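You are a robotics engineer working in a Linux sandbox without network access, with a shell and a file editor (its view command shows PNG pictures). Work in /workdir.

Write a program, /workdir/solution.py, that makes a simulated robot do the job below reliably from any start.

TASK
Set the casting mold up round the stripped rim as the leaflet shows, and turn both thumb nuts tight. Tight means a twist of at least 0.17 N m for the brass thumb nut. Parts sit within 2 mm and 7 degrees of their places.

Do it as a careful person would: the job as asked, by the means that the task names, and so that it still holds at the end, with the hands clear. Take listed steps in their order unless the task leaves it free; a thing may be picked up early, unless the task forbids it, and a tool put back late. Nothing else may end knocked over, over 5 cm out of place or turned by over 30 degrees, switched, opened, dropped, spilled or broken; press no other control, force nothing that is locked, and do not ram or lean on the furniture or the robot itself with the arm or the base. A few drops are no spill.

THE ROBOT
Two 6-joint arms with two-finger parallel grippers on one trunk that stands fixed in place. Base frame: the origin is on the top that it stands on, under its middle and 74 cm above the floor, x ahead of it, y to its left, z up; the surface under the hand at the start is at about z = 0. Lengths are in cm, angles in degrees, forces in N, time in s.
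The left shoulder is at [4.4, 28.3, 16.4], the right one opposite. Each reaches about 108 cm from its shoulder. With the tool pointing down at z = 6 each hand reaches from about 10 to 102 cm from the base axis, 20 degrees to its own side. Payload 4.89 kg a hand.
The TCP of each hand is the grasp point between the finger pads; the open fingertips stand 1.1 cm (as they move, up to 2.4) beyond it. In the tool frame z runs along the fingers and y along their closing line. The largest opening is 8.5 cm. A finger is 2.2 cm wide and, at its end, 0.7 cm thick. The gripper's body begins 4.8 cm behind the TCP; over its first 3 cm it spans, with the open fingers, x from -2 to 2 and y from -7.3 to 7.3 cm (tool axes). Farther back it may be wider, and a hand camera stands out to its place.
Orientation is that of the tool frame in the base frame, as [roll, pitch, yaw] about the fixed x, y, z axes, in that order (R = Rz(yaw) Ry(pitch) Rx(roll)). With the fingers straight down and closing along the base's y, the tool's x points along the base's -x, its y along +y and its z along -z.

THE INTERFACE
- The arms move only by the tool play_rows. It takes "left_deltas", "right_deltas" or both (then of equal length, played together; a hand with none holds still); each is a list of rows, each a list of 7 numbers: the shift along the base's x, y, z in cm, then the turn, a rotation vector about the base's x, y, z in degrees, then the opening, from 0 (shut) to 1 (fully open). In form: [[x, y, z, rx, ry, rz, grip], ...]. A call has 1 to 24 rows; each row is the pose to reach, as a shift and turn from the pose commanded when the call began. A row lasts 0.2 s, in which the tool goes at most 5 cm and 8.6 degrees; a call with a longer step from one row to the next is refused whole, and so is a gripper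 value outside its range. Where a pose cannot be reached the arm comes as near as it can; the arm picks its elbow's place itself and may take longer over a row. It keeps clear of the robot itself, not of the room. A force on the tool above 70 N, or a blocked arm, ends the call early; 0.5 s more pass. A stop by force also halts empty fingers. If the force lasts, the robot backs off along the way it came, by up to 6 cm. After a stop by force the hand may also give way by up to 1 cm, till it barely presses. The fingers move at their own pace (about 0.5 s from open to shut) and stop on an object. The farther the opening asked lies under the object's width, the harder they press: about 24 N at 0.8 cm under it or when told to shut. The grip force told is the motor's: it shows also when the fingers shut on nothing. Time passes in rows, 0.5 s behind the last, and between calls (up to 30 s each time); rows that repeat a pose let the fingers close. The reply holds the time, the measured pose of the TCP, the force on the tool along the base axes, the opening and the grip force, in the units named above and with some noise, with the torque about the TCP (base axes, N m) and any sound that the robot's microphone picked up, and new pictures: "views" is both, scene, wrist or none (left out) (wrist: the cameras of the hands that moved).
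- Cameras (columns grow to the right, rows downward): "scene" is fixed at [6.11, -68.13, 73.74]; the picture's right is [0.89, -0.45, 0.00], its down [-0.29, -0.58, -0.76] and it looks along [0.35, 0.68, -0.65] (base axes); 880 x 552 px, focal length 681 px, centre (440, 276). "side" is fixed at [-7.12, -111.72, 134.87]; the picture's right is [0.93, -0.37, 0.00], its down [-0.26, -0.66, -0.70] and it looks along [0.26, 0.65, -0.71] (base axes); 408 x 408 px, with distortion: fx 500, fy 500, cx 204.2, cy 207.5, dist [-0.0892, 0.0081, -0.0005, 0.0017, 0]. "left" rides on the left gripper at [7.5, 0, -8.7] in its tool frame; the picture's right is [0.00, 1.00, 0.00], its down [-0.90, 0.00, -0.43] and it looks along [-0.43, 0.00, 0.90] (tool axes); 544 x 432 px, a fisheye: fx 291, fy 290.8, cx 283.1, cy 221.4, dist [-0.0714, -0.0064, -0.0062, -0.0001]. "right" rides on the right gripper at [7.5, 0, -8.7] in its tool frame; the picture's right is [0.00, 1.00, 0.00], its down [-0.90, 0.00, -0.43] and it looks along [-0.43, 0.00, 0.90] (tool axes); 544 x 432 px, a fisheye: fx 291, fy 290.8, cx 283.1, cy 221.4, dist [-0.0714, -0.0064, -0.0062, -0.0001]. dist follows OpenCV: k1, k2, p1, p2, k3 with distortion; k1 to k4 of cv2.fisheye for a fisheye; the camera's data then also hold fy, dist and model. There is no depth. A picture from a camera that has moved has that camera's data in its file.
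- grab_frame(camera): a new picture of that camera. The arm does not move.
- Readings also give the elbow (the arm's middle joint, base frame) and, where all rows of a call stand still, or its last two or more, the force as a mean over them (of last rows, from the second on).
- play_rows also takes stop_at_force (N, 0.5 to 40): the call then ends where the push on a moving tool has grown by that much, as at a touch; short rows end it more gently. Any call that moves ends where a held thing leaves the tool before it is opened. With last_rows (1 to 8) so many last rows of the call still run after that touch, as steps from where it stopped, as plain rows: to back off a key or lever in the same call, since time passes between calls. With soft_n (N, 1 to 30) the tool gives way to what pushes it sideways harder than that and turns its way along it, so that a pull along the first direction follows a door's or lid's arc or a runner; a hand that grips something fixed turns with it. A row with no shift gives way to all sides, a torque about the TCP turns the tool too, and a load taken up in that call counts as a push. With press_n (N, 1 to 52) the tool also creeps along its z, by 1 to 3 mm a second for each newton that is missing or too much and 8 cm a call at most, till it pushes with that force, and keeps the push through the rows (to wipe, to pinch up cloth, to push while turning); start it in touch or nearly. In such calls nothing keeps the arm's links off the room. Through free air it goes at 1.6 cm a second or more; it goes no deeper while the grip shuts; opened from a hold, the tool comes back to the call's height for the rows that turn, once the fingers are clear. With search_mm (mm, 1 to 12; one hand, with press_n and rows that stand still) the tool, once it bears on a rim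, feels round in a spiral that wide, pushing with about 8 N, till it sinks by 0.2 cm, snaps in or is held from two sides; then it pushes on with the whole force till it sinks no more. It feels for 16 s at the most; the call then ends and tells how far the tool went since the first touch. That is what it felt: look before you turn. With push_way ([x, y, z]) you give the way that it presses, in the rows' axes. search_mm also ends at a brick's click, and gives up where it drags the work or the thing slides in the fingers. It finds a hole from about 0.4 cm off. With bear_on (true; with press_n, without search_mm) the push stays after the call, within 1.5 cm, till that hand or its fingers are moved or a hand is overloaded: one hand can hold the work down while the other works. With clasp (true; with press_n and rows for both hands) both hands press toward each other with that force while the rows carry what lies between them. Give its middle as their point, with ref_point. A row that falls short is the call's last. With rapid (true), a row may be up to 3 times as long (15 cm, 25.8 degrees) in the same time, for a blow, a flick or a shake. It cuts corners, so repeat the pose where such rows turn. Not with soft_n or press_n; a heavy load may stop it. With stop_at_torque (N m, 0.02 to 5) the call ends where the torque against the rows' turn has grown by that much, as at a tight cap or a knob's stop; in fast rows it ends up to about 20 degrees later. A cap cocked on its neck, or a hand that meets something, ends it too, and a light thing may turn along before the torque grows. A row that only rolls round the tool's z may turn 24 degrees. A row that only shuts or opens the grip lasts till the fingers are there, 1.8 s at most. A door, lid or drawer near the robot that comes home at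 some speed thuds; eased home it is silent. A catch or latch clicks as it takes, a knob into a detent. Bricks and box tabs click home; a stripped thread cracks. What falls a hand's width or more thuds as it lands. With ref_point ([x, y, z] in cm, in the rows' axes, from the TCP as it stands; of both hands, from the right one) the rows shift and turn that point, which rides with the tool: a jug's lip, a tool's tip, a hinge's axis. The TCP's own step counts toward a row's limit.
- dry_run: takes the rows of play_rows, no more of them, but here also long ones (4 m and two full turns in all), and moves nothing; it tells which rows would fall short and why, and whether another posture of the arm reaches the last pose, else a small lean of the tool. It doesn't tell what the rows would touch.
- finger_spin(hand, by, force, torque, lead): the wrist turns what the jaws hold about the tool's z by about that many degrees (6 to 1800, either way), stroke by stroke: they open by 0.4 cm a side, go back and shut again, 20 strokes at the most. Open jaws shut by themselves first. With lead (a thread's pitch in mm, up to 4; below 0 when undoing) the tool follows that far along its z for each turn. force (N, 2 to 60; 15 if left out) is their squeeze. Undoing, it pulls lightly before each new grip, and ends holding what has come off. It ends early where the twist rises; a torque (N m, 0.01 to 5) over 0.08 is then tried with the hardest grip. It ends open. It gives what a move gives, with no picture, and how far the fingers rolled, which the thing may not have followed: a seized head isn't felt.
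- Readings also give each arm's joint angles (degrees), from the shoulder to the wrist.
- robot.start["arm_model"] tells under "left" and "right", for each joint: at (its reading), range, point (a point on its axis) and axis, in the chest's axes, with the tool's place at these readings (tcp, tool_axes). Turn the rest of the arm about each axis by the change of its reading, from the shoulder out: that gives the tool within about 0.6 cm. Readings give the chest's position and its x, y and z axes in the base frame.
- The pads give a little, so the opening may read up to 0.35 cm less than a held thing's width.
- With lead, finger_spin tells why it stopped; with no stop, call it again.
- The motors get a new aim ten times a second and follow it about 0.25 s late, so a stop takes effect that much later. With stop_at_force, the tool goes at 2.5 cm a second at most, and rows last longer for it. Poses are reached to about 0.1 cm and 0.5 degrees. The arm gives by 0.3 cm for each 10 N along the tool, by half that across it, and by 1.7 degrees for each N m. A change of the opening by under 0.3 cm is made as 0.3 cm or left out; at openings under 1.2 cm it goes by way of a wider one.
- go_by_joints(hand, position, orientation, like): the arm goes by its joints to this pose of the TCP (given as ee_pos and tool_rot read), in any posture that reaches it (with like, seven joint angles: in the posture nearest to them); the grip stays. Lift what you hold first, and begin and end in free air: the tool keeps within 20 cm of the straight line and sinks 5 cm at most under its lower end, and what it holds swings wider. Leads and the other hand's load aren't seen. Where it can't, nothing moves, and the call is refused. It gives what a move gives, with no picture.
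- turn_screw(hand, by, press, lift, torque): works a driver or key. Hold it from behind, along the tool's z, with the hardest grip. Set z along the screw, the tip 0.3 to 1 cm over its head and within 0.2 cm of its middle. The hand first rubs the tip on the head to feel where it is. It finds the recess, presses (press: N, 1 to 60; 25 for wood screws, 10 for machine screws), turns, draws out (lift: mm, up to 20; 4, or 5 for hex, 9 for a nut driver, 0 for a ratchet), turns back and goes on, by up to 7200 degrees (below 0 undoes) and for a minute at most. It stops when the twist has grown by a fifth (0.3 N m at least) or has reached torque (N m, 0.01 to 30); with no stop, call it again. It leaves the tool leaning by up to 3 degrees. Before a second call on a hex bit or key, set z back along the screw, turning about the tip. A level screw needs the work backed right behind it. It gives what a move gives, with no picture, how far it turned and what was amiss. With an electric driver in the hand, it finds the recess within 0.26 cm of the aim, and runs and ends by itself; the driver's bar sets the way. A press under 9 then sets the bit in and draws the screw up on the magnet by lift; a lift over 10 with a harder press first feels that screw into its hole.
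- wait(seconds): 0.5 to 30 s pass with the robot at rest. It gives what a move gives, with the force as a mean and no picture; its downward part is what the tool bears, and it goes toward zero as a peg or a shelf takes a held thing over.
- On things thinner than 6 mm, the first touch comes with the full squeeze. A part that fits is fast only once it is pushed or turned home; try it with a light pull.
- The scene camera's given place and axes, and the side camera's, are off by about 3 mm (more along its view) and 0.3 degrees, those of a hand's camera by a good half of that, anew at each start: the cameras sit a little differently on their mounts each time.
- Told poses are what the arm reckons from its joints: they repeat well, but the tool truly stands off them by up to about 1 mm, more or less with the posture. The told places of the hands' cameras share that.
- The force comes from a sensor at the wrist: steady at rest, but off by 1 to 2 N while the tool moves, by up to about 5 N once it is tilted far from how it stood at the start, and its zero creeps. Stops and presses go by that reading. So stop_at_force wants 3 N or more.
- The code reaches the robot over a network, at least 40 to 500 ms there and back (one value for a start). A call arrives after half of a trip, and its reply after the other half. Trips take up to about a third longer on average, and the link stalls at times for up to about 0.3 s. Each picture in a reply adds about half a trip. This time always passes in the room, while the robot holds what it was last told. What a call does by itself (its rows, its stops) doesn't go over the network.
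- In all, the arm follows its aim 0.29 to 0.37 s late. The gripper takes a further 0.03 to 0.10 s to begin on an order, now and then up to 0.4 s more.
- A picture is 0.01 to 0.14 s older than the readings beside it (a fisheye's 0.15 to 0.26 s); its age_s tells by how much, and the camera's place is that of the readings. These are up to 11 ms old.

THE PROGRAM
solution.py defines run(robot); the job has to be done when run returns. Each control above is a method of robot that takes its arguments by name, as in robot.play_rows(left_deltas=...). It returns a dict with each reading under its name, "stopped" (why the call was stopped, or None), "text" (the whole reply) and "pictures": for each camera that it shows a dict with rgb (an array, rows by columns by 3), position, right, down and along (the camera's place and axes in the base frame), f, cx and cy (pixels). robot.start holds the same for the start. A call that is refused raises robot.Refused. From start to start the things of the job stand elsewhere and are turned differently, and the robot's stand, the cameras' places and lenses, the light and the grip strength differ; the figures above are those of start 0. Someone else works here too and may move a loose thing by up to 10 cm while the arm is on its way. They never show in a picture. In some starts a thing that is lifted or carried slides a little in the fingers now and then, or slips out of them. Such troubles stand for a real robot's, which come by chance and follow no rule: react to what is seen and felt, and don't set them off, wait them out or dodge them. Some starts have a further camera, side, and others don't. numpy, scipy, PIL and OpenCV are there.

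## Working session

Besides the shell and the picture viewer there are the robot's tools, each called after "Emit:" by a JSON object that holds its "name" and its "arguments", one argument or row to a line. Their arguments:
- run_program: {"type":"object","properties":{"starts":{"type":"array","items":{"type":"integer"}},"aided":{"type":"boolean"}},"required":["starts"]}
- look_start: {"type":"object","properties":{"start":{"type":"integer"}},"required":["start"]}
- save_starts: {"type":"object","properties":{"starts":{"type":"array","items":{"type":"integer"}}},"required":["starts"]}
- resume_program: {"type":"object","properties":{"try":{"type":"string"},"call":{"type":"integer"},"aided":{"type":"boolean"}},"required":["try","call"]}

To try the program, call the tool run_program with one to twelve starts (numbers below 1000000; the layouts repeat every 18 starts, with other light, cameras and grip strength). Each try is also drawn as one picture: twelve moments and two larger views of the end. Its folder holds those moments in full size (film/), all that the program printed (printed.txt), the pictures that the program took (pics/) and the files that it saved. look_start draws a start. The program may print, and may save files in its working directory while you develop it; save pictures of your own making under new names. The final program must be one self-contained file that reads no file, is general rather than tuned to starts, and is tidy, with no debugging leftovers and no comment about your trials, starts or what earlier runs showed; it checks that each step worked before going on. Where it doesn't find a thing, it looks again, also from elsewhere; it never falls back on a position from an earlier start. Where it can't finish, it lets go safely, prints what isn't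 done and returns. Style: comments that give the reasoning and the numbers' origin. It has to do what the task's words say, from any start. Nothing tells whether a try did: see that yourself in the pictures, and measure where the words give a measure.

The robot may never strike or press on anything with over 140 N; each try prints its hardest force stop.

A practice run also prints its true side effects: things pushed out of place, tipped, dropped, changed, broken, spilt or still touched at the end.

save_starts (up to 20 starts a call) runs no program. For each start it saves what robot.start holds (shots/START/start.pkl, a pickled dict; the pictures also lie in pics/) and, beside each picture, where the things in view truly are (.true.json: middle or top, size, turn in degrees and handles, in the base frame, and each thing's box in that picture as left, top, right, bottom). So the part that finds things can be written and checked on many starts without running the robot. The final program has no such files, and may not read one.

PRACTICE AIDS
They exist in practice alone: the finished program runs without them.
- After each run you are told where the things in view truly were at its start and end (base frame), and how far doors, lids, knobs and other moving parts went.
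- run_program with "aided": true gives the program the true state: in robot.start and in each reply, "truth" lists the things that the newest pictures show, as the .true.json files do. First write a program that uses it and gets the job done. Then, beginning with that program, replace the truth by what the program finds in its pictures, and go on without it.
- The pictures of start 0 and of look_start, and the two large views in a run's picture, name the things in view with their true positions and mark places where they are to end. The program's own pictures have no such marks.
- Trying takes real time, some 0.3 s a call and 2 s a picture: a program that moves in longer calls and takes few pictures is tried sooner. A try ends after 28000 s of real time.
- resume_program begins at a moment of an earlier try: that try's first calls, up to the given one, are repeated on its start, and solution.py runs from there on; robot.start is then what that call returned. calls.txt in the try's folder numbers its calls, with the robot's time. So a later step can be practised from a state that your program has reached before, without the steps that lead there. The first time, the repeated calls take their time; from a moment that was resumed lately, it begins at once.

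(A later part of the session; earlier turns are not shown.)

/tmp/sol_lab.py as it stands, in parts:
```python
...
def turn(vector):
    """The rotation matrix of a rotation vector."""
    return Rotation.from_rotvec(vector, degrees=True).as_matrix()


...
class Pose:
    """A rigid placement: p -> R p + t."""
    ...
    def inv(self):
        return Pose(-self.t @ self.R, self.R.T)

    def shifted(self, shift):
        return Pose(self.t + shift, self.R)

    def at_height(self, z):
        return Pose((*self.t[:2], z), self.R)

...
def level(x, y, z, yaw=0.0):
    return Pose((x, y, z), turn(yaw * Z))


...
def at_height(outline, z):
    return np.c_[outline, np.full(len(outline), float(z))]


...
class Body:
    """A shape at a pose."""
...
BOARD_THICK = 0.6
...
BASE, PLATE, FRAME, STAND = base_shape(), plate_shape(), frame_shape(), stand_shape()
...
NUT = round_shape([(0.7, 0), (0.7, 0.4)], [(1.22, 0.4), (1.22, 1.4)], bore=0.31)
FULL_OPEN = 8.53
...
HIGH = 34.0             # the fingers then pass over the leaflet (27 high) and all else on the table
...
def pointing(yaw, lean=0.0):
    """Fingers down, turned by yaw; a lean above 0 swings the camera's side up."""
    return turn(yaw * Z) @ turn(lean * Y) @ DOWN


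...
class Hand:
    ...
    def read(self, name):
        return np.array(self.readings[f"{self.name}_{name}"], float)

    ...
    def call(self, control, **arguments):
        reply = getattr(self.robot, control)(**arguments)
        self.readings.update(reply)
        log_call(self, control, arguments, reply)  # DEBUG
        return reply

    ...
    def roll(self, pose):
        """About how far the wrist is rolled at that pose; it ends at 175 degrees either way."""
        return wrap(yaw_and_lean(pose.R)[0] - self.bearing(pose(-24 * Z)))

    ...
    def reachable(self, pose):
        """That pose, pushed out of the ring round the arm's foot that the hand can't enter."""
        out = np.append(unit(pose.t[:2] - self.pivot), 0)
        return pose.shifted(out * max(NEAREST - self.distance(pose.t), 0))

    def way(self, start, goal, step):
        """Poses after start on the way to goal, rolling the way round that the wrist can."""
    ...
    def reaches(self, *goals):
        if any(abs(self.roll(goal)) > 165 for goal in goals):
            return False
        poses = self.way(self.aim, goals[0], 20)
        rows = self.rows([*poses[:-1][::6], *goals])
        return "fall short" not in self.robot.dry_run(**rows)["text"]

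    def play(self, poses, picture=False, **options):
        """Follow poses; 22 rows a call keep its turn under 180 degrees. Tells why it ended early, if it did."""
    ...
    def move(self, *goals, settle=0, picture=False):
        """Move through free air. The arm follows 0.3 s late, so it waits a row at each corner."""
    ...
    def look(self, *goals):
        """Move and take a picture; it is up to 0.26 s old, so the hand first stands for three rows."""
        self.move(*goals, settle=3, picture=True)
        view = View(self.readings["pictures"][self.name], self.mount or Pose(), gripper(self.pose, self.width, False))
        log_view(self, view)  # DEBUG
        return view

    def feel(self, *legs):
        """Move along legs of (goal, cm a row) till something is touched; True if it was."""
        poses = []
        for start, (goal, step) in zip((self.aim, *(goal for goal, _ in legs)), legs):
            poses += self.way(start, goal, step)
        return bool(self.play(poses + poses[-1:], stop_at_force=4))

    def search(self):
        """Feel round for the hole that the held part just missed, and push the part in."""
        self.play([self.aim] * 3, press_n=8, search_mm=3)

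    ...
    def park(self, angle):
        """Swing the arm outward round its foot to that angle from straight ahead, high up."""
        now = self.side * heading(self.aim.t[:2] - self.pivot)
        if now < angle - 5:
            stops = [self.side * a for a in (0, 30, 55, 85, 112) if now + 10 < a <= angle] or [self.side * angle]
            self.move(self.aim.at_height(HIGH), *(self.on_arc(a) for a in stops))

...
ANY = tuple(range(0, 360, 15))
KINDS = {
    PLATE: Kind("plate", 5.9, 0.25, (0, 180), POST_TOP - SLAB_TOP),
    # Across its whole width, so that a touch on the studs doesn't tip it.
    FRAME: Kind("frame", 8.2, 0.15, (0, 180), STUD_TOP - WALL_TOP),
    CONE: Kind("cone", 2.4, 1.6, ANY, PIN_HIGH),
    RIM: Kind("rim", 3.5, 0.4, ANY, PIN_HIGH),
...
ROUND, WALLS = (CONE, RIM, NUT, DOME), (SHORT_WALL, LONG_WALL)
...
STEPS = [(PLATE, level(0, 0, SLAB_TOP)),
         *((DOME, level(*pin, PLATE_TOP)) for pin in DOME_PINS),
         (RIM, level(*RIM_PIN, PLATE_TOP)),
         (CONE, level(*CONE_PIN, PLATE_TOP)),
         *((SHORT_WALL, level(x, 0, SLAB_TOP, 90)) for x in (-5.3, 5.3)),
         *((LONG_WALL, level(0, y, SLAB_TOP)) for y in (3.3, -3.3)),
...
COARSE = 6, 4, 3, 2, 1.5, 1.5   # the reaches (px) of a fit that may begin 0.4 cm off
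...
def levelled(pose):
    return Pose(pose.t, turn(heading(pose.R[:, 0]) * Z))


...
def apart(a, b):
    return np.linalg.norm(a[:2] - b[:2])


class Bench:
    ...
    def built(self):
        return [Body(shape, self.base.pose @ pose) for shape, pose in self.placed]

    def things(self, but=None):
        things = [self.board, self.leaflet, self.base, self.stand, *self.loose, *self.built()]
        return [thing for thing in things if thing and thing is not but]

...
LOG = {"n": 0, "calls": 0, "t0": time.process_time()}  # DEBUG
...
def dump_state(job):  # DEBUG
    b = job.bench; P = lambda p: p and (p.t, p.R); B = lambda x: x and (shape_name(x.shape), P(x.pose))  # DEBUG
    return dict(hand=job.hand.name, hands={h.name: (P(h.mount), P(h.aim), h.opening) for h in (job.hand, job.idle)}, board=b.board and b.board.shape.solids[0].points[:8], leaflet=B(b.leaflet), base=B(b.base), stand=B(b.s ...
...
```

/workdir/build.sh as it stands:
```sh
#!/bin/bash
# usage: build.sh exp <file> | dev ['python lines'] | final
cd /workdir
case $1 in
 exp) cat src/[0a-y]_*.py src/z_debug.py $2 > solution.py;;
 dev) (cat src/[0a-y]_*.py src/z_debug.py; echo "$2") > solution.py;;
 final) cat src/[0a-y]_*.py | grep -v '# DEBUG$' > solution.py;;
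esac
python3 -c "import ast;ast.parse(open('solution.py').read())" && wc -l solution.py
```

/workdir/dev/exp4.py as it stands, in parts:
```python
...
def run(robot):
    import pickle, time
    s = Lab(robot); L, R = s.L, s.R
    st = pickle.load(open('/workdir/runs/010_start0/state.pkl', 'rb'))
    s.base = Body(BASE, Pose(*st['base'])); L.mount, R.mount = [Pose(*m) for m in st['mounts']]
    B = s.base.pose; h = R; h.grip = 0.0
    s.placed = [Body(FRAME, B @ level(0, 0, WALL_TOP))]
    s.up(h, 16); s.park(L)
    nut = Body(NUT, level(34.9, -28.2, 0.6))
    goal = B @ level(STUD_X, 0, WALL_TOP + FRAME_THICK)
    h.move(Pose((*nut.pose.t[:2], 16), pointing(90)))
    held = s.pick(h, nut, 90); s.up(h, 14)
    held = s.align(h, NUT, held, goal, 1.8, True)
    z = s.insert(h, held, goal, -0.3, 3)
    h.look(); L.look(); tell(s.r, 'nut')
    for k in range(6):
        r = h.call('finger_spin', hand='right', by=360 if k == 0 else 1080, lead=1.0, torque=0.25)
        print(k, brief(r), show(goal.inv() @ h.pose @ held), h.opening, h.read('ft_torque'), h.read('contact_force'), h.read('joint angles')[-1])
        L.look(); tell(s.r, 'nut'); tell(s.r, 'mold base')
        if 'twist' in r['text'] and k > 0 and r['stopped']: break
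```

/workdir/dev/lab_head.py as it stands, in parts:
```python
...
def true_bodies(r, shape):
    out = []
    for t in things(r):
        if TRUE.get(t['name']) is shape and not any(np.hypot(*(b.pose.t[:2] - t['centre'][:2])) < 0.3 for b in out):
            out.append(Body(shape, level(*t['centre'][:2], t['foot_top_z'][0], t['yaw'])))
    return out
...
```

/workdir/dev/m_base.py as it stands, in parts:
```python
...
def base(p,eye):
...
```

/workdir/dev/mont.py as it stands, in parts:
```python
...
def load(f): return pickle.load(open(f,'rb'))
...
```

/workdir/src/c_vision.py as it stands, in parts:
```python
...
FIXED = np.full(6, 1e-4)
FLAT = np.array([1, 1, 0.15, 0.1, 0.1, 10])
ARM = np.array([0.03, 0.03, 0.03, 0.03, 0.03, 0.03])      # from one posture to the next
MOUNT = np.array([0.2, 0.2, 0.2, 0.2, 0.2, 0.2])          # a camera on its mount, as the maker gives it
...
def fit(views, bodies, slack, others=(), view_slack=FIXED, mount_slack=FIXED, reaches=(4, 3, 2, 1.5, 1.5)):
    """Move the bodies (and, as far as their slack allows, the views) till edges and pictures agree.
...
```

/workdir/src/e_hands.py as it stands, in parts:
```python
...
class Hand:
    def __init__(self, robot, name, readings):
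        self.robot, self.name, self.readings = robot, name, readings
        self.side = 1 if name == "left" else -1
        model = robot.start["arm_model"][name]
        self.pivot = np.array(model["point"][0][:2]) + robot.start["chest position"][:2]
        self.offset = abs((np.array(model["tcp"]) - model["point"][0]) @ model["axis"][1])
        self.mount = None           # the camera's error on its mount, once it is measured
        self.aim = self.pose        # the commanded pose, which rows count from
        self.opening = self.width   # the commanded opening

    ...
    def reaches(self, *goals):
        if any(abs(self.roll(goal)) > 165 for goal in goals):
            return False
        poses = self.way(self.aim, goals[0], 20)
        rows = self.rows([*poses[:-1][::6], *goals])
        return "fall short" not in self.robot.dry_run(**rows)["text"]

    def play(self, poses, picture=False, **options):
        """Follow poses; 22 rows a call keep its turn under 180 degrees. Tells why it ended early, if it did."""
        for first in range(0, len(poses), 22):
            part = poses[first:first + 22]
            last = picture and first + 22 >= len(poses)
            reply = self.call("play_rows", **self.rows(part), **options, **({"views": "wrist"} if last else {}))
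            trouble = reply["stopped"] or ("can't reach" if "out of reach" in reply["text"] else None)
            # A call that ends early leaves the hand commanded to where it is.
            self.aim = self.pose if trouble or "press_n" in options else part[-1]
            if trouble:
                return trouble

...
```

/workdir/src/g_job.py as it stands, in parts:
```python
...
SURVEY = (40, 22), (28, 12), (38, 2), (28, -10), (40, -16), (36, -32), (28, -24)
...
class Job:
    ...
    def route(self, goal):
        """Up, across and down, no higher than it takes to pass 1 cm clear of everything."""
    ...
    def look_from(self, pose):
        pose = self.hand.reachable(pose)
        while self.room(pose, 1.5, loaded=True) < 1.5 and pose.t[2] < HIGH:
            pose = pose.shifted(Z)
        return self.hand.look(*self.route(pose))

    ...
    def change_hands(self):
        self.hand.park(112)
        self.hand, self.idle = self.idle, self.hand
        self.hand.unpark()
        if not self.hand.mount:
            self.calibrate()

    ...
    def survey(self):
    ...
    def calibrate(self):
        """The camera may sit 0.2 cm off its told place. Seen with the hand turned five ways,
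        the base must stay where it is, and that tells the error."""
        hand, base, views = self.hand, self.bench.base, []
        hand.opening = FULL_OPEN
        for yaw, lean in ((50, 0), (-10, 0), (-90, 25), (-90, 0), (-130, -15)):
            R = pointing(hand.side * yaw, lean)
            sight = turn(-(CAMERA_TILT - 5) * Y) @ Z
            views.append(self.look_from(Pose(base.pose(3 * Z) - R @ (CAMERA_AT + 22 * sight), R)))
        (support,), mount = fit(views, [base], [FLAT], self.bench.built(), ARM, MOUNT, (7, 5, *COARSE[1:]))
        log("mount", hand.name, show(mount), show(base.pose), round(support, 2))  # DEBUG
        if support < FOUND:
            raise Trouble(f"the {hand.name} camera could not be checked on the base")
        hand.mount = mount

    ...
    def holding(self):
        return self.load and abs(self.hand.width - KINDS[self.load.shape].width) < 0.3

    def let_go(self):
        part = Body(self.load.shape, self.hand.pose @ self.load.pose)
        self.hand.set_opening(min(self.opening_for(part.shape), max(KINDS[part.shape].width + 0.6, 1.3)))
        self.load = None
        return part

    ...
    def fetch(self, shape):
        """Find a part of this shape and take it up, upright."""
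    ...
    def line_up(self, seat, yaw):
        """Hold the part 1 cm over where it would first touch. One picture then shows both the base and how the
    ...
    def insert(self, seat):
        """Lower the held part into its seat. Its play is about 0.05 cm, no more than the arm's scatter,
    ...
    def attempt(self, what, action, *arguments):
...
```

View /tmp/m.png

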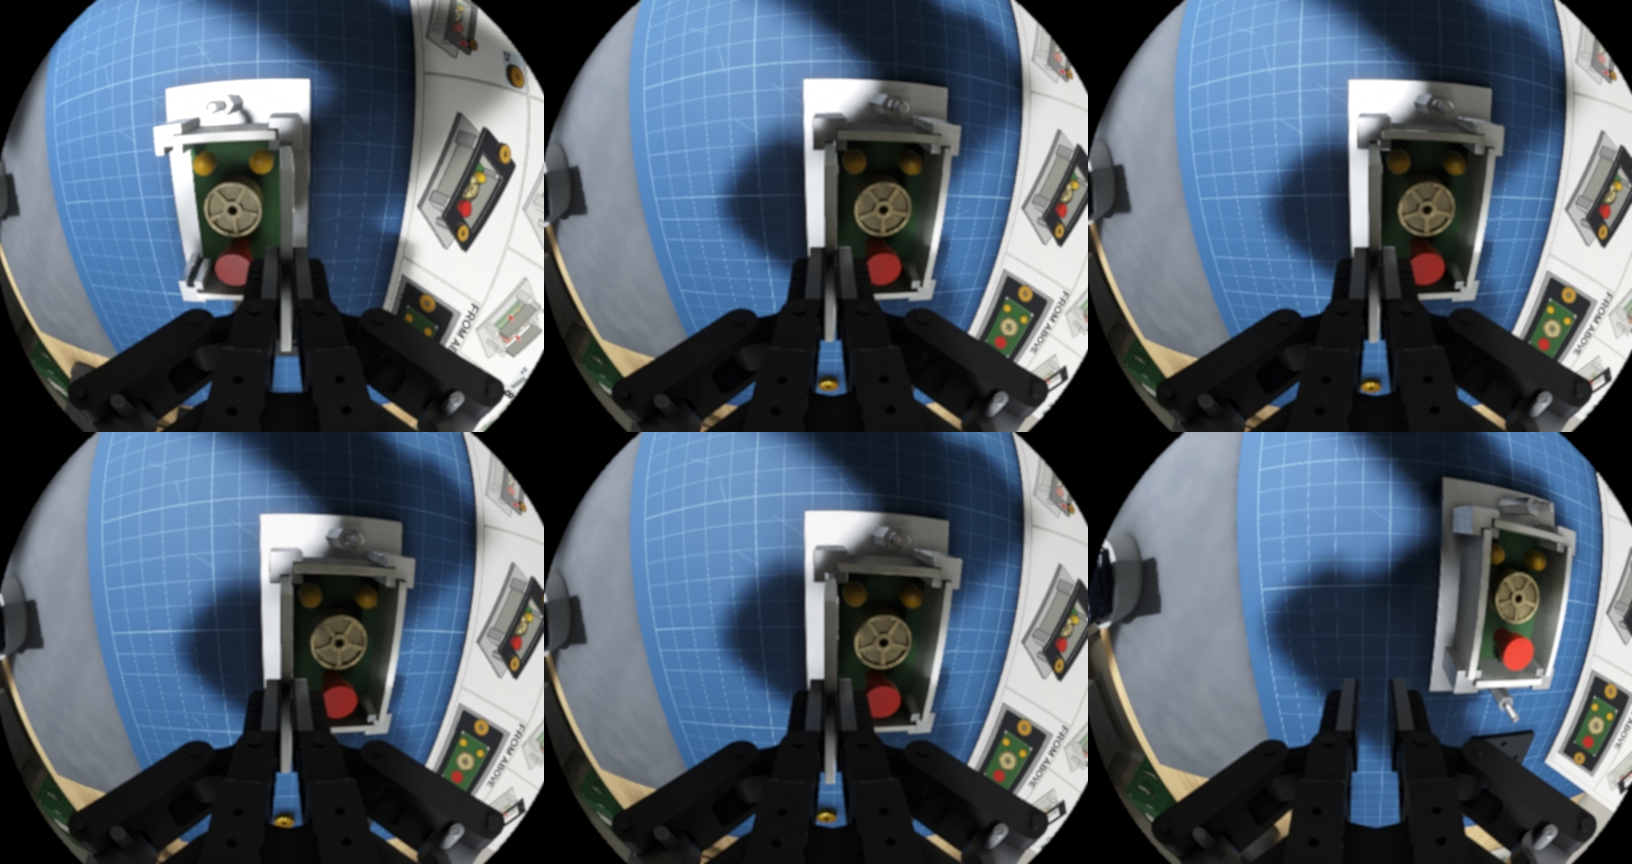

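```bash
cd /workdir
python3 - <<'EOF'
import re
p='/workdir/src/g_job.py'; s=open(p).read()
s=s.replace("""        (support,), mount = fit(views, [base], [FLAT], self.bench.built(), ARM, MOUNT, (7, 5, *COARSE[1:]))""",
"""        base.pose = levelled(base.pose).at_height(BOARD_THICK)
        (support,), mount = fit(views, [base], [FLAT], self.bench.built(), ARM, MOUNT, (7, 5, *COARSE[1:]))""")
open(p,'w').write(s)
p='/workdir/src/c_vision.py'; s=open(p).read()
s=s.replace("FLAT = np.array([1, 1, 0.15, 0.1, 0.1, 10])","FLAT = np.array([1, 1, 0.06, 0.1, 0.1, 10])")
open(p,'w').write(s)
EOF
cat > dev/exp6.py <<'EOF'
START = int(os.getcwd().split("start")[-1])
def true_of(job, name):
    return [t for t in (job.hand.readings.get("truth") or []) if name in t["name"]]
def reach_map(job):
    L, R = job.hand, job.idle
    print(job.hand.robot.start["arm_model"])
    for hand, idle in ((L, R), (R, L)):
        if hand is R:
            R.move(R.aim, *(Pose((*(R.pivot + 48 * turn(-a * Z)[:2, 0]), HIGH), pointing(-a)) for a in (112, 85, 55)))
            L.move(L.aim.at_height(HIGH), *(Pose((*(L.pivot + 45 * turn(a * Z)[:2, 0]), HIGH), pointing(a)) for a in (0, 30, 55, 85, 112)))
            R.move(R.aim, *(Pose((*(R.pivot + 45 * turn(-a * Z)[:2, 0]), HIGH), pointing(-a)) for a in (30, 0)))
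        hand.move(hand.aim.at_height(HIGH), Pose((35, 0, 25), pointing(0)))
        s = hand.side
        for r, a in ((37, 112), (48, 112), (56, 112), (48, 135)):
            pose = Pose((*(idle.pivot + r * turn(idle.side * a * Z)[:2, 0]), HIGH), pointing(idle.side * a))
            v = idle.look(pose)
            print(hand.name, "idle at", r, a, "view", v.number, idle.readings[idle.name + "_elbow"], idle.readings[idle.name + "_joint angles"])
            for z in (3, 13, 29):
                out = []
                for x in (10, 16, 22, 30, 40):
                    cell = ""
                    for yaw in (0, -90 * s, 90 * s):
                        last = "--"
                        poses = [Pose((x, -s * y, z), pointing(yaw)) for y in range(10, 50, 4)]
                        rows = hand.rows([Pose((30, 0, z), pointing(yaw)), *poses])
                        t = hand.robot.dry_run(**rows)["text"]
                        import re
                        bad = [int(k) for k in re.findall(r"row (\d+)", t)] if "fall short" in t else []
                        cell += " %2d" % (10 + 4 * (min(bad) - 3) if bad else 46)
                    out.append("x%d:%s" % (x, cell))
                print("  z", z, " | ".join(out))
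        print(t)
    # leaning reach for the right hand in the open
    hand = R
    for spot in ((25, -5), (25, 12), (25, -15), (44, 12)):
        out = ""
        for b in range(0, 360, 30):
            for lean in (50, -40):
                p = Pose((*spot, 3), pointing(b, lean))
                out += "1" if hand.reaches(p.shifted(6 * Z), p) else "0"
            out += " "
        print(spot, out)

def search_test(job):
    job.survey(); hand = job.hand
    shape, seat = STEPS[0]
    job.fetch(shape)
    def trial(shape, seat, yaw, off, press, mm):
        kind = KINDS[shape]
        goal = job.line_up(seat, yaw)
        goal = Pose(goal.t + job.bench.base.pose.R @ (off[0], off[1], 0), turn(off[2] * Z) @ goal.R)
        at = lambda h: goal.shifted(h * Z)
        touched = hand.feel((at(kind.entry + 0.3), 0.2), (at(kind.entry - 0.6), 0.1))
        z0 = hand.pose.t[2] - goal.t[2]; t0 = hand.readings["clock"]
        if touched:
            hand.play([hand.aim] * 3, press_n=press, search_mm=mm)
        print(KINDS[shape].name, off, press, mm, "touched", touched, "z %.2f -> %.2f" % (z0, hand.pose.t[2] - goal.t[2]), "t %.1f" % (hand.readings["clock"] - t0), hand.width, hand.read("ft_torque"), str(hand.readings["stopped"])[28:90], [(t["centre"], t["yaw"], t["tilt"]) for t in true_of(job, "base") + true_of(job, KINDS[shape].name.split()[0] if shape in WALLS else KINDS[shape].name)], flush=True)
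        ok = job.holding()
        hand.move(hand.aim.at_height(goal.t[2] + kind.entry + 1.0))
        return ok
    for off, press, mm in (((0.12, 0, 0), 4, 2), ((-0.12, 0, 0), 4, 2), ((0, 0.12, 0), 4, 2), ((0.1, -0.12, 0), 4, 2), ((0, 0, 1.2), 4, 2), ((0.15, 0, 0), 3, 3), ((-0.15, 0.1, 0), 3, 3), ((0.15, 0.1, 0), 5, 3), ((-0.15, -0.1, 0.5), 5, 3)):
        if not trial(shape, seat, 0, off, press, mm):
            job.load = None; job.bench.loose.insert(0, Body(PLATE, job.bench.seat(PLATE, seat))); hand.move(hand.aim.at_height(14)); job.fetch(shape)
    job.insert(seat); job.let_go(); hand.move(hand.aim.at_height(14)); job.bench.placed.append((PLATE, seat))
    for k in (7, 5):
        shape, seat = STEPS[k]
        job.fetch(shape)
        for off, press, mm in (((0.13, 0, 0), 4, 2), ((0, 0.13, 0), 4, 2), ((-0.13, -0.13, 0), 4, 3), ((0, 0, 1.5), 4, 3)):
            if not trial(shape, seat, 0, off, press, mm): break
        if job.holding():
            job.insert(seat); job.let_go()
        job.load = None; hand.move(hand.aim.at_height(16))

def drop_test(job, stage, order):
    rng = np.random.default_rng(START)
    job.survey()
    for k in range(stage):
        job.attempt("place", job.place, *STEPS[k])
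    for k in order:
        shape, seat = STEPS[k]
        try:
            job.fetch(shape); hand = job.hand
            yaws = ANY if shape in ROUND else (0,) if shape is PLATE else (0, 180)
            goal = min(((job.bench.base.pose @ seat) @ level(0, 0, 0, y) @ job.load.pose.inv() for y in yaws), key=lambda p: abs(hand.roll(p) - hand.roll(hand.aim)))
            a, b, c = job.route(goal.shifted(Z * (KINDS[shape].entry + 1)))
            hand.move(a)
            poses = hand.way(a, b, 3.0); rows = hand.rows(poses + poses[-1:] * 2)
            cut = int(rng.uniform(0.45, 1.0) * len(poses))
            for r in rows[hand.name + "_deltas"][cut:]: r[6] = min(1, (KINDS[shape].width + 0.8) / FULL_OPEN)
            hand.call("play_rows", **rows); hand.aim = hand.pose; job.load = None; hand.opening = FULL_OPEN
            hand.move(hand.aim.at_height(20)); v = hand.look(Pose((32, job.bench.base.pose.t[1] + 4, 27), pointing(0)))
            name = KINDS[shape].name.split()[0] if shape in WALLS else KINDS[shape].name
            new = [t for t in true_of(job, name) if all(apart(np.array(t["centre"]), th.middle) > 1 for th in job.bench.things() if th.shape is shape) and all(apart(np.array(t["centre"]), s) > 0.7 for s in SEEN)]
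            print("DROP", k, name, cut, len(poses), [(t["centre"], t["yaw"], t["tilt"]) for t in new], "first view", v.number, flush=True)
            pickle.dump(dump_state(job), open("drop_%d.pkl" % v.number, "wb"))
            for t in new[:1]:
                SEEN.append(np.array(t["centre"]))
                body = Body(NUT, Pose(t["centre"]).shifted(Z * (t["foot_top_z"][1] - t["centre"][2] - 1)))
                body = Body(NUT, Pose(t["centre"]))
                for yaw in (0, -90):
                    above = Pose(t["centre"], pointing(yaw)).at_height(14)
                    for y in (-8, 8):
                        job.look_from(above @ Pose((-1, y, 0)))
        except Trouble as e:
            print("trouble", e); job.load = None; job.hand.move(job.hand.aim.at_height(20))
    for x, y in SURVEY: v = job.hand.look(job.hand.reachable(Pose((x, y, 29), pointing(0))))
    print("last survey ends", v.number)
SEEN = []
def run(robot):
    job = Job(robot); job.troubled = False; LOG.update(all=0, tasks=[], cut=0)
    job.idle.park(112)
    if START == 0: reach_map(job); job.change_hands() if 0 else None
    elif START == 1: search_test(job)
    elif START == 2: drop_test(job, 5, (5, 7, 6, 8, 10, 9))
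    else: drop_test(job, 1, (1, 2, 3, 4, 10, 11, 5, 7, 6, 8))
EOF
./build.sh exp dev/exp6.py
```

```text
1557 solution.py
```

Emit:
{"name": "run_program", "arguments": {
  "starts": [0,1,2,4],
  "aided": true
}}

```text
start 0: the program ran to its end; ended at 114 s after 464 calls; force stops 0; side effects: none; picture: runs/016_start0/film.png
truly, at the start (base frame, cm): green pattern plate middle [44.3, 14.5, 1.5], turned -90.0 degrees; stripped master rim middle [21.8, -15.7, 1.5], turned -12.0 degrees; red pouring cone middle [16.3, 14.7, 1.6], turned 160.0 degrees; yellow register dome middle [26.2, -14.3, 1.4], turned -117.0 degrees; yellow register dome middle [16.6, -9.9, 0.8], turned 77.0 degrees; long mold wall middle [32.0, 22.5, 3.2], turned -90.0 degrees; short mold wall middle [25.2, 22.5, 3.2], turned -90.0 degrees; long mold wall middle [35.4, 22.5, 3.2], turned -90.0 degrees; short mold wall middle [28.6, 22.5, 3.2], turned -90.0 degrees; black clamp frame middle [42.8, -27.0, 1.0], turned -90.0 degrees; brass thumb nut middle [24.8, -26.2, 1.3], turned 124.0 degrees; brass thumb nut middle [34.9, -28.2, 1.3], turned -136.0 degrees; casting mold leaflet middle [60.9, -4.0, 13.9], turned -90.0 degrees; slotted wall stand middle [30.3, 22.5, 1.3], turned -90.0 degrees; shipping label middle [25.5, -48.0, 7.5], turned -90.0 degrees; mold base middle [38.3, -4.0, 4.4], turned -90.0 degrees
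truly, at the end (base frame, cm): green pattern plate middle [44.3, 14.5, 1.5], turned -90.0 degrees; stripped master rim middle [21.8, -15.7, 1.5], turned -12.0 degrees; red pouring cone middle [16.3, 14.7, 1.6], turned 160.0 degrees; yellow register dome middle [26.2, -14.3, 1.4], turned -117.0 degrees; yellow register dome middle [16.6, -9.9, 0.8], turned 77.0 degrees; long mold wall middle [32.0, 22.5, 3.2], turned -90.0 degrees; short mold wall middle [25.2, 22.5, 3.2], turned -90.0 degrees; long mold wall middle [35.4, 22.5, 3.2], turned -90.0 degrees; short mold wall middle [28.6, 22.5, 3.2], turned -90.0 degrees; black clamp frame middle [42.8, -27.0, 1.0], turned -90.0 degrees; brass thumb nut middle [24.8, -26.2, 1.3], turned 124.0 degrees; brass thumb nut middle [34.9, -28.2, 1.3], turned -136.0 degrees; mold base middle [38.3, -4.0, 4.4], turned -90.0 degrees; blue project board middle [44.8, -4.0, 0.3], turned -90.0 degrees; casting mold leaflet middle [60.9, -4.0, 13.9], turned -90.0 degrees; slotted wall stand middle [30.3, 22.5, 1.3], turned -90.0 degrees
truly, parts that move: brown carton back top flap turns from 90 (shut) to 0 (open) degrees: 0 at the start, 0 to 0 on the way, 0 at the end; brown carton back wall turns from 90 (shut) to 0 (open) degrees: 178 at the start, 178 to 178 on the way, 178 at the end; brown carton front top flap turns from 90 (shut) to 0 (open) degrees: 0 at the start, 0 to 0 on the way, 0 at the end; brown carton left bottom flap turns from 90 (shut) to 0 (open) degrees: 0 at the start, 0 to 0 on the way, 0 at the end
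 30 30 | x22: 34 34 30 | x30: 38 42 42 | x40: 42 42 42
  z 13 x10: 26 30 26 | x16: 30 30 30 | x22: 34 34 30 | x30: 42 42 42 | x40: 38 38 38
  z 29 x10: 34 34 34 | x16: 38 38 34 | x22: 38 38 38 | x30: 38 38 38 | x40: 34 34 34
left idle at 48 135 view 4 [9.2, -41.09, 58.81] [-151.1, -4.3, 0.0, 95.3, 91.2, 90.1, -16.2]
  z 3 x10: 22 26 22 | x16: 30 30 30 | x22: 34 38 38 | x30: 46 46 46 | x40: 42 42 42
  z 13 x10: 26 30 26 | x16: 30 30 30 | x22: 38 38 38 | x30: 42 42 42 | x40: 38 38 38
  z 29 x10: 30 30 30 | x16: 30 30 30 | x22: 38 38 38 | x30: 38 38 38 | x40: 34 34 34
left hand would fall short: row 9, 10, 11 (row 9: joint 3 at its end (1 is at the shoulder); short by 3.0 cm and 0.0 degrees; no clear posture reaches the last pose from here)
right idle at 37 112 view 5 [16.6, 31.81, 56.3] [-133.3, -20.2, 0.0, 107.4, 87.2, 89.9, -21.3]
  z 3 x10: 22 26 22 | x16: 30 30 30 | x22: 34 38 34 | x30: 42 46 46 | x40: 42 42 42
  z 13 x10: 26 30 26 | x16: 30 30 30 | x22: 34 34 30 | x30: 38 38 38 | x40: 38 38 38
  z 29 x10: 22 22 22 | x16: 22 22 22 | x22: 22 22 22 | x30: 26 26 26 | x40: 34 34 34
right idle at 48 112 view 6 [8.39, 40.01, 58.82] [-128.2, -4.1, 0.0, 95.0, 90.9, 89.9, -16.2]
  z 3 x10: 22 26 22 | x16: 30 30 30 | x22: 34 38 34 | x30: 42 46 46 | x40: 42 42 42
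  z 13 x10: 26 30 26 | x16: 30 30 30 | x22: 34 34 30 | x30: 38 42 42 | x40: 38 38 38
  z 29 x10: 30 30 30 | x16: 30 30 30 | x22: 34 34 34 | x30: 38 38 38 | x40: 34 34 34
right idle at 56 112 view 7 [3.49, 46.6, 58.6] [-125.9, 7.0, 0.0, 83.6, 90.6, 89.9, -13.8]
  z 3 x10: 22 26 22 | x16: 30 30 30 | x22: 34 34 30 | x30: 38 42 42 | x40: 42 42 42
  z 13 x10: 26 30 26 | x16: 30 30 30 | x22: 34 34 30 | x30: 42 42 42 | x40: 38 38 38
  z 29 x10: 34 34 34 | x16: 38 38 38 | x22: 38 38 38 | x30: 38 38 38 | x40: 34 34 34
right idle at 48 135 view 8 [9.11, 41.08, 58.78] [-151.1, -4.2, 0.0, 95.1, 90.9, 90.1, -16.2]
  z 3 x10: 22 26 22 | x16: 30 30 30 | x22: 34 38 38 | x30: 46 46 46 | x40: 42 42 42
  z 13 x10: 26 30 26 | x16: 30 30 30 | x22: 38 38 38 | x30: 42 42 42 | x40: 38 38 38
  z 29 x10: 30 30 30 | x16: 30 30 30 | x22: 38 38 38 | x30: 38 38 38 | x40: 34 34 34
right hand would fall short: row 9, 10, 11 (row 9: joint 3 at its end (1 is at the shoulder); short by 3.0 cm and 0.0 degrees; no clear posture reaches the last pose from here)
(25, -5) 11 11 10 11 11 11 11 00 00 01 11 11 
(25, 12) 11 11 11 11 11 11 01 00 00 11 11 11 
(25, -15) 10 10 10 10 11 11 01 00 01 01 11 11 
(44, 12) 11 11 11 11 11 11 11 00 10 11 11 11

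start 1: the program crashed; ended at 473 s after 122 calls; force stops 0; side effects: mo short1 is still touched; picture: runs/016_start1/film.png
truly, at the start (base frame, cm): green pattern plate middle [44.6, 23.7, 1.5], turned -20.0 degrees; stripped master rim middle [19.4, 13.4, 1.5], turned -151.0 degrees; red pouring cone middle [11.7, -0.8, 1.6], turned 49.0 degrees; yellow register dome middle [16.2, -2.3, 0.8], turned 102.0 degrees; yellow register dome middle [21.6, -6.2, 1.4], turned -152.0 degrees; long mold wall middle [32.0, 22.5, 3.2], turned -90.0 degrees; short mold wall middle [25.2, 22.5, 3.2], turned -90.0 degrees; long mold wall middle [35.4, 22.5, 3.2], turned -90.0 degrees; short mold wall middle [28.6, 22.5, 3.2], turned -90.0 degrees; black clamp frame middle [38.4, -22.6, 1.0], turned -106.0 degrees; brass thumb nut middle [29.2, -12.4, 1.3], turned 124.0 degrees; brass thumb nut middle [25.4, -29.6, 1.3], turned -66.0 degrees; casting mold leaflet middle [60.9, -4.0, 13.9], turned -90.0 degrees; blue project board middle [44.8, -4.0, 0.3], turned -90.0 degrees; mold base middle [38.3, -4.0, 4.4], turned -90.0 degrees; slotted wall stand middle [30.3, 22.5, 1.3], turned -90.0 degrees
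truly, at the end (base frame, cm): green pattern plate middle [38.3, -4.0, 2.7], turned -89.0 degrees; stripped master rim middle [19.4, 13.4, 1.5], turned -151.0 degrees; red pouring cone middle [11.7, -0.8, 1.6], turned 49.0 degrees; yellow register dome middle [16.2, -2.3, 0.8], turned 102.0 degrees; yellow register dome middle [21.6, -6.2, 1.4], turned -152.0 degrees; long mold wall middle [32.0, 22.5, 3.2], turned -90.0 degrees; short mold wall middle [25.2, 22.5, 3.2], turned -90.0 degrees; long mold wall middle [41.6, -3.9, 4.0], turned 91.0 degrees; short mold wall middle [38.4, 2.8, 10.4], turned 1.0 degrees; black clamp frame middle [38.4, -22.6, 1.0], turned -106.0 degrees; brass thumb nut middle [29.2, -12.4, 1.3], turned 124.0 degrees; brass thumb nut middle [25.4, -29.6, 1.3], turned -66.0 degrees; mold base middle [38.3, -4.0, 4.4], turned -89.0 degrees; blue project board middle [44.8, -4.0, 0.3], turned -90.0 degrees; casting mold leaflet middle [60.9, -4.0, 13.9], turned -90.0 degrees; slotted wall stand middle [30.3, 22.5, 1.3], turned -90.0 degrees
truly, parts that move: brown carton back top flap turns from 90 (shut) to 0 (open) degrees: 0 at the start, 0 to 0 on the way, 0 at the end; brown carton front top flap turns from 90 (shut) to 0 (open) degrees: 0 at the start, 0 to 0 on the way, 0 at the end; brown carton back wall turns from 90 (shut) to 0 (open) degrees: 178 at the start, 178 to 178 on the way, 178 at the end
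e z 3.51 -> 3.51 t 0.0 5.68 [ 0.07 -0.03  0.02]  [([38.3, -3.9, 4.4], -89.0, 0), ([25.2, 22.5, 3.2], -90.0, 0), ([38.2, 1.4, 8.0], -180.0, 1)]
  in hand 36 (0.01 -0.01 -0.05 | -0.0 -0.1 0.0) [ 0.   -0.   -0.05] [0.44 0.43 0.26]
  measure 36 (38.34 -4.03 0.61 | -0.0 -0.1 -89.4) [0.81 0.74]
short wall (-0.13, -0.13, 0) 4 3 touched False z 3.61 -> 3.61 t 0.0 5.68 [ 0.04 -0.01  0.01]  [([38.3, -3.9, 4.4], -89.0, 0), ([25.2, 22.5, 3.2], -90.0, 0), ([38.0, 1.5, 8.0], -180.0, 1)]
  in hand 37 (0.00 -0.01 -0.03 | 0.0 0.8 -0.0) [ 0.05 -0.02 -0.03] [0.49 0.45 0.27]
  measure 37 (38.35 -4.03 0.61 | -0.0 -0.1 -89.4) [0.82 0.71]
short wall (0, 0, 1.5) 4 3 touched True z 3.63 -> 0.68 t 7.8 5.68 [ 0.1  -0.08  0.03] : it sank and bears again, or is held from two sides; the comm [([38.3, -3.9, 4.4], -89.0, 0), ([25.2, 22.5, 3.2], -90.0, 0), ([38.2, 1.4, 5.0], -179.0, 2)]
  in hand 38 (0.00 0.00 -0.00 | 0.0 0.0 0.0) [0. 0. 0.] [0.35 0.29 0.36]
  measure 38 (38.31 -3.99 0.60 | 0.0 0.1 -89.3) [0.81 0.85]
  down [-0.3  -0.07 -4.39] above 3.70 (38.23 1.14 11.79 | -179.8 2.5 -89.1)
  search [-0.92  0.13 -3.11] above 2.44 stopped in row 3 (left hand): it sank and bears again, or is held from two sides; the commanded pose is now the measured one
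  in hand 39 (-0.06 0.01 0.00 | 0.0 1.4 -0.0) [0.03 0.01 0.  ] [0.47 0.35 0.4 ]
  measure 39 (38.30 -4.01 0.56 | 0.0 0.1 -89.3) [0.77 0.8 ]
  down [-0.23 -0.03 -3.92] above 3.23 (38.20 0.92 11.27 | -180.0 3.3 -89.5)
  search [-1.36 -0.15 -2.78] above 2.16 stopped in row 3 (left hand): it sank and bears again, or is held from two sides; the commanded pose is now the measured one
  in hand 40 (-0.05 -0.02 0.18 | 0.1 0.8 -0.0) [-0.01 -0.02  0.18] [0.39 0.45 0.4 ]
  measure 40 (38.30 -4.03 0.56 | 0.0 0.1 -89.3) [0.79 0.79]
  down [-0.29 -0.05 -3.34] above 2.65 (38.20 0.88 10.86 | 179.8 4.3 -89.5)
  search [-0.33 -0.32 -2.81] above 2.13 None
Traceback (most recent call last):
  File "solution.py", line 1555, in run
    elif START == 1: search_test(job)
                     ~~~~~~~~~~~^^^^^
  File "solution.py", line 1513, in search_test
    job.insert(seat); job.let_go()
    ~~~~~~~~~~^^^^^^
  File "solution.py", line 1300, in insert
    raise Trouble("it doesn't go into its place")
<run_path>.Trouble: it doesn't go into its place

start 2: the program ran to its end; ended at 382 s after 163 calls; force stops 0; side effects: none; picture: runs/016_start2/film.png
truly, at the start (base frame, cm): green pattern plate middle [43.1, 19.4, 1.5], turned -84.0 degrees; stripped master rim middle [30.0, 9.9, 1.5], turned -77.0 degrees; red pouring cone middle [40.7, 9.7, 2.2], turned -165.0 degrees; yellow register dome middle [15.1, 1.1, 0.8], turned -9.0 degrees; yellow register dome middle [25.7, -30.3, 1.4], turned -177.0 degrees; long mold wall middle [32.0, 22.5, 3.2], turned -90.0 degrees; short mold wall middle [25.2, 22.5, 3.2], turned -90.0 degrees; long mold wall middle [35.4, 22.5, 3.2], turned -90.0 degrees; short mold wall middle [28.6, 22.5, 3.2], turned -90.0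 degrees; black clamp frame middle [42.8, -27.0, 1.0], turned -90.0 degrees; brass thumb nut middle [27.9, -5.3, 1.3], turned -165.0 degrees; brass thumb nut middle [20.4, -14.1, 1.3], turned -17.0 degrees; casting mold leaflet middle [60.9, -4.0, 13.9], turned -90.0 degrees; slotted wall stand middle [30.3, 22.5, 1.3], turned -90.0 degrees; blue project board middle [44.8, -4.0, 0.3], turned -90.0 degrees; mold base middle [38.3, -4.0, 4.4], turned -90.0 degrees
truly, at the end (base frame, cm): green pattern plate middle [38.2, -4.0, 2.7], turned -90.0 degrees; stripped master rim middle [38.2, -3.6, 3.9], turned -91.0 degrees; red pouring cone middle [38.2, -7.1, 4.6], turned -164.0 degrees; yellow register dome middle [36.4, -0.8, 3.8], turned 82.0 degrees; long mold wall middle [32.3, 11.4, 1.4], turned -79.0 degrees; short mold wall middle [28.3, -11.8, 0.9], turned 87.0 degrees; long mold wall middle [40.2, 7.3, 1.6], turned -74.0 degrees; short mold wall middle [32.4, 11.6, 0.9], turned -140.0 degrees; black clamp frame middle [39.4, -11.6, 5.4], turned -90.0 degrees; brass thumb nut middle [30.2, 0.3, 1.3], turned -143.0 degrees; brass thumb nut middle [20.4, -14.1, 1.3], turned -17.0 degrees; shipping label middle [25.5, -48.0, 7.5], turned -90.0 degrees; brown carton back bottom flap middle [-0.9, -82.5, 1.1], turned to 0.0 degrees (shut 90.0, open 0.0); label feeder middle [28.1, -48.0, 3.8], turned -90.0 degrees; mold base middle [38.3, -4.0, 4.4], turned -90.0 degrees; brown carton front bottom flap middle [-0.9, -67.5, 0.2], turned to 0.0 degrees (shut 90.0, open 0.0)
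truly, parts that move: brown carton left wall turns from 90 (shut) to 0 (open) degrees: 2 at the start, 2 to 2 on the way, 2 at the end; brown carton left bottom flap turns from 90 (shut) to 0 (open) degrees: 0 at the start, 0 to 0 on the way, 0 at the end; brown carton back wall turns from 90 (shut) to 0 (open) degrees: 178 at the start, 178 to 178 on the way, 178 at the end; brown carton back bottom flap turns from 90 (shut) to 0 (open) degrees: 0 at the start, 0 to 0 on the way, 0 at the end; brown carton left top flap turns from 90 (shut) to 0 (open) degrees: 0 at the start, 0 to 0 on the way, 0 at the end; brown carton front bottom flap turns from 90 (shut) to 0 (open) degrees: 0 at the start, 0 to 0 on the way, 0 at the end
.45 -0.83 5.69 | -179.7 -0.2 -74.7)
  measure 26 (38.25 -4.00 0.59 | -0.1 0.0 -90.1) [0.82 0.83]
  seated 26 (-0.01 -0.00 -0.15 | 0.1 0.1 0.0) [-0.01 -0.   -0.15] [0.89 0.69]
== place task 0 clock 138.8 view 27 cpu 10
  locate 28 rim (29.97 9.87 0.77 | 0.4 0.4 -0.0) [0.94]
  grip left (29.99 9.91 3.31 | 179.7 -0.0 -74.9) 3.39 [ 0.6 -0.3  0.7]
  in hand 30 (-0.00 0.01 -0.03 | 0.0 -0.4 -0.0) [-0.01  0.01 -0.03] [0.89 0.41 0.4 ]
  measure 30 (38.30 -3.97 0.60 | -0.0 0.1 -90.0) [0.74 0.6 ]
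  down [-0.01 -0.03 -0.08] above 0.08 (38.29 -3.59 5.70 | 179.9 -0.4 -89.4)
  measure 31 (38.26 -3.98 0.59 | -0.1 0.0 -90.1) [0.84 0.84]
  seated 31 (-0.02 -0.01 0.05 | 0.0 0.9 -0.0) [-0.01 -0.01  0.05] [0.86 0.85]
== place task 0 clock 163.5 view 32 cpu 10
  locate 33 cone (40.65 9.69 0.70 | 0.2 0.0 -0.0) [0.8, 0.49, 0.48, 0.46, 0.5, 0.49, 0.41, 0.42, 0.37, 0.44, 0.43, 0.46, 0.44]
  grip left (40.64 9.72 4.56 | 180.0 0.1 -90.1) 2.27 [0.5 0.6 0.5]
  in hand 35 (-0.01 0.03 -0.06 | -0.0 0.8 -0.0) [ 0.02  0.03 -0.06] [0.59 0.45 0.41]
  measure 35 (38.30 -3.98 0.61 | -0.0 0.0 -90.0) [0.75 0.61]
  down [ 0.    0.01 -0.08] above 0.08 (38.28 -7.11 6.96 | -179.8 1.1 -89.6)
  measure 36 (38.28 -3.97 0.61 | -0.0 0.0 -90.1) [0.86 0.74]
  seated 36 (-0.12 0.01 0.00 | 0.2 -0.5 -0.0) [-0.14  0.    0.  ] [0.71 0.7 ]
  locate 38 short wall (28.55 22.54 1.05 | -0.2 -0.3 90.1) [0.88]
  grip left (28.55 22.52 6.35 | 179.6 0.1 179.9) 5.68 [0.8 0.1 1. ]
DROP 5 short 7 12 [([34.3, 9.7, 2.8], -144.0, 0)] first view 40
  locate 45 long wall (35.40 22.48 0.97 | -0.9 0.2 89.9) [0.95]
  grip left (35.29 22.49 6.62 | 180.0 0.1 90.2) 0.48 [1.2 1.1 0.6]
DROP 7 long 6 10 [([40.2, 7.3, 1.6], -74.0, 88)] first view 47
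  locate 52 short wall (25.10 22.49 1.06 | -0.2 0.1 90.1) [0.83]
  grip left (25.13 22.46 6.41 | 179.9 -0.1 -179.8) 5.68 [0.8 0.  1.7]
DROP 6 short 10 12 [([28.3, -11.8, 0.9], 87.0, 90), ([32.4, 11.6, 0.9], -140.0, 90)] first view 54
  locate 59 long wall (31.96 22.50 1.00 | -1.0 0.0 90.1) [0.95]
  grip left (31.85 22.57 6.56 | 179.9 0.0 89.9) 0.48 [0.9 0.2 0.8]
DROP 8 long 4 9 [([32.3, 11.4, 1.4], -79.0, 90)] first view 61
  locate 66 nut (27.92 -5.29 0.61 | -0.7 0.5 -0.0) [0.81]
  grip left (27.92 -5.28 3.40 | 180.0 0.0 59.9) 1.47 [0.6 0.8 0.6]
trouble the fingers didn't close on it
  locate 68 frame (42.85 -26.97 0.59 | 0.1 0.0 89.9) [0.9]
  grip left (42.87 -26.96 2.02 | 179.9 0.2 89.7) 8.19 [0.9 1.1 1.8]
DROP 9 frame 6 8 [([39.4, -11.6, 5.4], -90.0, 34)] first view 70
last survey ends 81

start 4: the program ran to its end; ended at 432 s after 172 calls; force stops 0; side effects: none; picture: runs/016_start4/film.png
truly, at the start (base frame, cm): green pattern plate middle [43.6, 27.8, 1.5], turned 125.0 degrees; stripped master rim middle [28.6, 11.4, 1.5], turned -56.0 degrees; red pouring cone middle [18.4, -8.1, 2.2], turned 48.0 degrees; yellow register dome middle [23.7, 13.3, 1.4], turned -23.0 degrees; yellow register dome middle [11.7, 5.7, 0.8], turned -146.0 degrees; long mold wall middle [32.0, 22.5, 3.2], turned -90.0 degrees; short mold wall middle [25.2, 22.5, 3.2], turned -90.0 degrees; long mold wall middle [35.4, 22.5, 3.2], turned -90.0 degrees; short mold wall middle [28.6, 22.5, 3.2], turned -90.0 degrees; black clamp frame middle [42.8, -27.0, 1.0], turned -90.0 degrees; brass thumb nut middle [34.4, 8.5, 1.3], turned -41.0 degrees; brass thumb nut middle [38.5, -16.0, 1.3], turned 162.0 degrees; casting mold leaflet middle [60.9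, -4.0, 13.9], turned -90.0 degrees; mold base middle [38.3, -4.0, 4.4], turned -90.0 degrees; blue project board middle [44.8, -4.0, 0.3], turned -90.0 degrees; teal club t-shirt middle [30.5, 49.1, 4.1], its own corners (two of the hem, then the upper outer ends) [[16.9, 53.5, 0.2], [30.5, 50.9, 0.1], [21.9, 41.4, 0.3], [23.5, 57.0, 0.1]], the middle of its top edge [44.4, 48.2, 0.9], 13% lying open
truly, at the end (base frame, cm): green pattern plate middle [38.4, -4.1, 2.7], turned -90.0 degrees; stripped master rim middle [23.9, -11.0, 2.3], turned 30.0 degrees; red pouring cone middle [26.8, -7.7, 2.2], turned 43.0 degrees; yellow register dome middle [30.1, 4.1, 1.3], turned 111.0 degrees; yellow register dome middle [40.3, -2.0, 3.7], turned -9.0 degrees; long mold wall middle [31.0, 3.4, 2.0], turned -96.0 degrees; short mold wall middle [33.2, -5.6, 2.2], turned 172.0 degrees; long mold wall middle [38.3, 9.8, 2.8], turned -91.0 degrees; short mold wall middle [45.5, 7.2, 2.8], turned 12.0 degrees; black clamp frame middle [42.8, -27.0, 1.0], turned -90.0 degrees; brass thumb nut middle [36.6, -2.7, 3.7], turned -46.0 degrees; brass thumb nut middle [37.0, 1.9, 3.1], turned 147.0 degrees; shipping label middle [25.5, -48.0, 7.5], turned -90.0 degrees; brown carton back bottom flap middle [-0.9, -82.5, 1.1], turned to 0.0 degrees (shut 90.0, open 0.0); label feeder middle [28.1, -48.0, 3.8], turned -90.0 degrees; mold base middle [38.3, -4.0, 4.4], turned -90.0 degrees
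truly, parts that move: brown carton front top flap turns from 90 (shut) to 0 (open) degrees: 0 at the start, 0 to 0 on the way, 0 at the end; brown carton back bottom flap turns from 90 (shut) to 0 (open) degrees: 0 at the start, 0 to 0 on the way, 0 at the end; brown carton left bottom flap turns from 90 (shut) to 0 (open) degrees: 0 at the start, 0 to 0 on the way, 0 at the end; brown carton back wall turns from 90 (shut) to 0 (open) degrees: 178 at the start, 178 to 178 on the way, 178 at the end
 0.3]
  in hand 15 (0.01 0.04 0.03 | -0.0 -0.5 -0.2) [-0.01  0.04  0.03] [0.64 0.64 0.27]
  measure 15 (38.31 -4.05 0.62 | 0.0 0.1 -90.0) [0.84]
  down [-0.02 -0.02  0.07] above -0.07 (38.36 -4.00 3.98 | 179.9 -0.1 -89.9)
  measure 16 (38.32 -4.06 0.62 | 0.0 0.1 -90.0) [0.88]
  seated 16 (0.03 0.07 -0.04 | 0.3 0.1 0.0) [ 0.03  0.07 -0.04] [0.76 0.51]
  locate 18 dome (11.69 5.62 -0.04 | 1.6 1.5 0.0) [0.85, 0.48, 0.4, 0.4, 0.4, 0.52, 0.44, 0.44, 0.49, 0.46, 0.45, 0.38, 0.36]
  grip left (11.75 5.60 2.65 | -179.8 0.1 -105.0) 1.4 [-0.7  0.9  0.1]
DROP 1 dome 9 10 [([40.2, -2.0, 3.7], -9.0, 94)] first view 20
  locate 25 dome (23.70 13.21 0.57 | -1.2 1.3 -0.0) [0.86, 0.43, 0.45, 0.52, 0.43, 0.46, 0.46, 0.41, 0.47, 0.44, 0.46, 0.49, 0.45]
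  grip left (23.72 13.22 3.24 | 179.9 0.0 105.0) 1.4 [-0.1 -0.2 -0.3]
DROP 2 dome 5 7 [([31.2, 4.0, 1.3], 107.0, 94)] first view 27
  locate 32 rim (28.62 11.35 0.72 | -0.5 -0.1 -0.0) [0.93]
  grip left (28.59 11.35 3.39 | 179.8 -0.2 105.2) 3.56 [-0.8  0.7  0.1]
DROP 3 rim 5 6 [([23.9, -11.0, 2.3], 30.0, 90)] first view 34
  locate 39 cone (18.39 -8.14 0.66 | 0.4 0.1 -0.0) [0.81, 0.37, 0.4, 0.34, 0.41, 0.36, 0.35, 0.39, 0.39, 0.41, 0.35, 0.3, 0.37]
  grip left (18.43 -8.15 4.57 | 180.0 -0.2 89.8) 2.32 [-1.1  0.3  0.3]
DROP 4 cone 3 7 [([26.8, -7.7, 2.2], 43.0, 0)] first view 41
  locate 46 nut (38.51 -16.09 0.67 | -1.5 -0.5 0.0) [0.87]
  grip left (38.48 -16.10 3.42 | -179.9 -0.1 90.2) 2.44 [-0.8  1.   1. ]
DROP 10 nut 5 7 [([37.0, 1.9, 3.1], 147.0, 90)] first view 48
  locate 53 nut (34.43 8.42 0.62 | -0.8 -0.7 -0.0) [0.91]
  grip left (34.45 8.47 3.46 | -179.8 0.1 104.9) 2.48 [-0.8  0.   0.8]
DROP 11 nut 4 7 [([36.6, -2.8, 3.7], -43.0, 0)] first view 55
  locate 60 short wall (28.46 22.31 0.90 | 2.4 1.9 89.6) [0.87]
  grip left (28.42 22.28 6.20 | -180.0 0.1 177.9) 5.72 [-0.4  0.1  0.8]
DROP 5 short 9 11 [([45.5, 7.2, 2.8], 12.0, 180)] first view 62
  locate 67 long wall (35.44 22.42 0.95 | -0.5 0.2 89.8) [0.97]
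  grip left (35.39 22.39 6.42 | -179.8 -0.1 89.7) 0.48 [ 0.2 -0.1  0.6]
DROP 7 long 5 10 [([38.3, 9.8, 2.8], -91.0, 0)] first view 69
  locate 74 short wall (25.04 22.40 0.97 | 1.5 1.0 89.4) [0.82]
  grip left (25.23 22.39 6.30 | 179.8 -0.2 -179.9) 5.68 [0.1 0.  0.9]
DROP 6 short 11 12 [([33.2, -5.6, 2.2], 172.0, 93)] first view 76
  locate 81 long wall (31.96 22.45 0.97 | -0.3 0.0 89.8) [0.96]
  grip left (31.96 22.46 6.52 | 179.7 -0.1 90.2) 0.48 [-0.1  0.6  1.2]
DROP 8 long 6 9 [] first view 83
last survey ends 90
```

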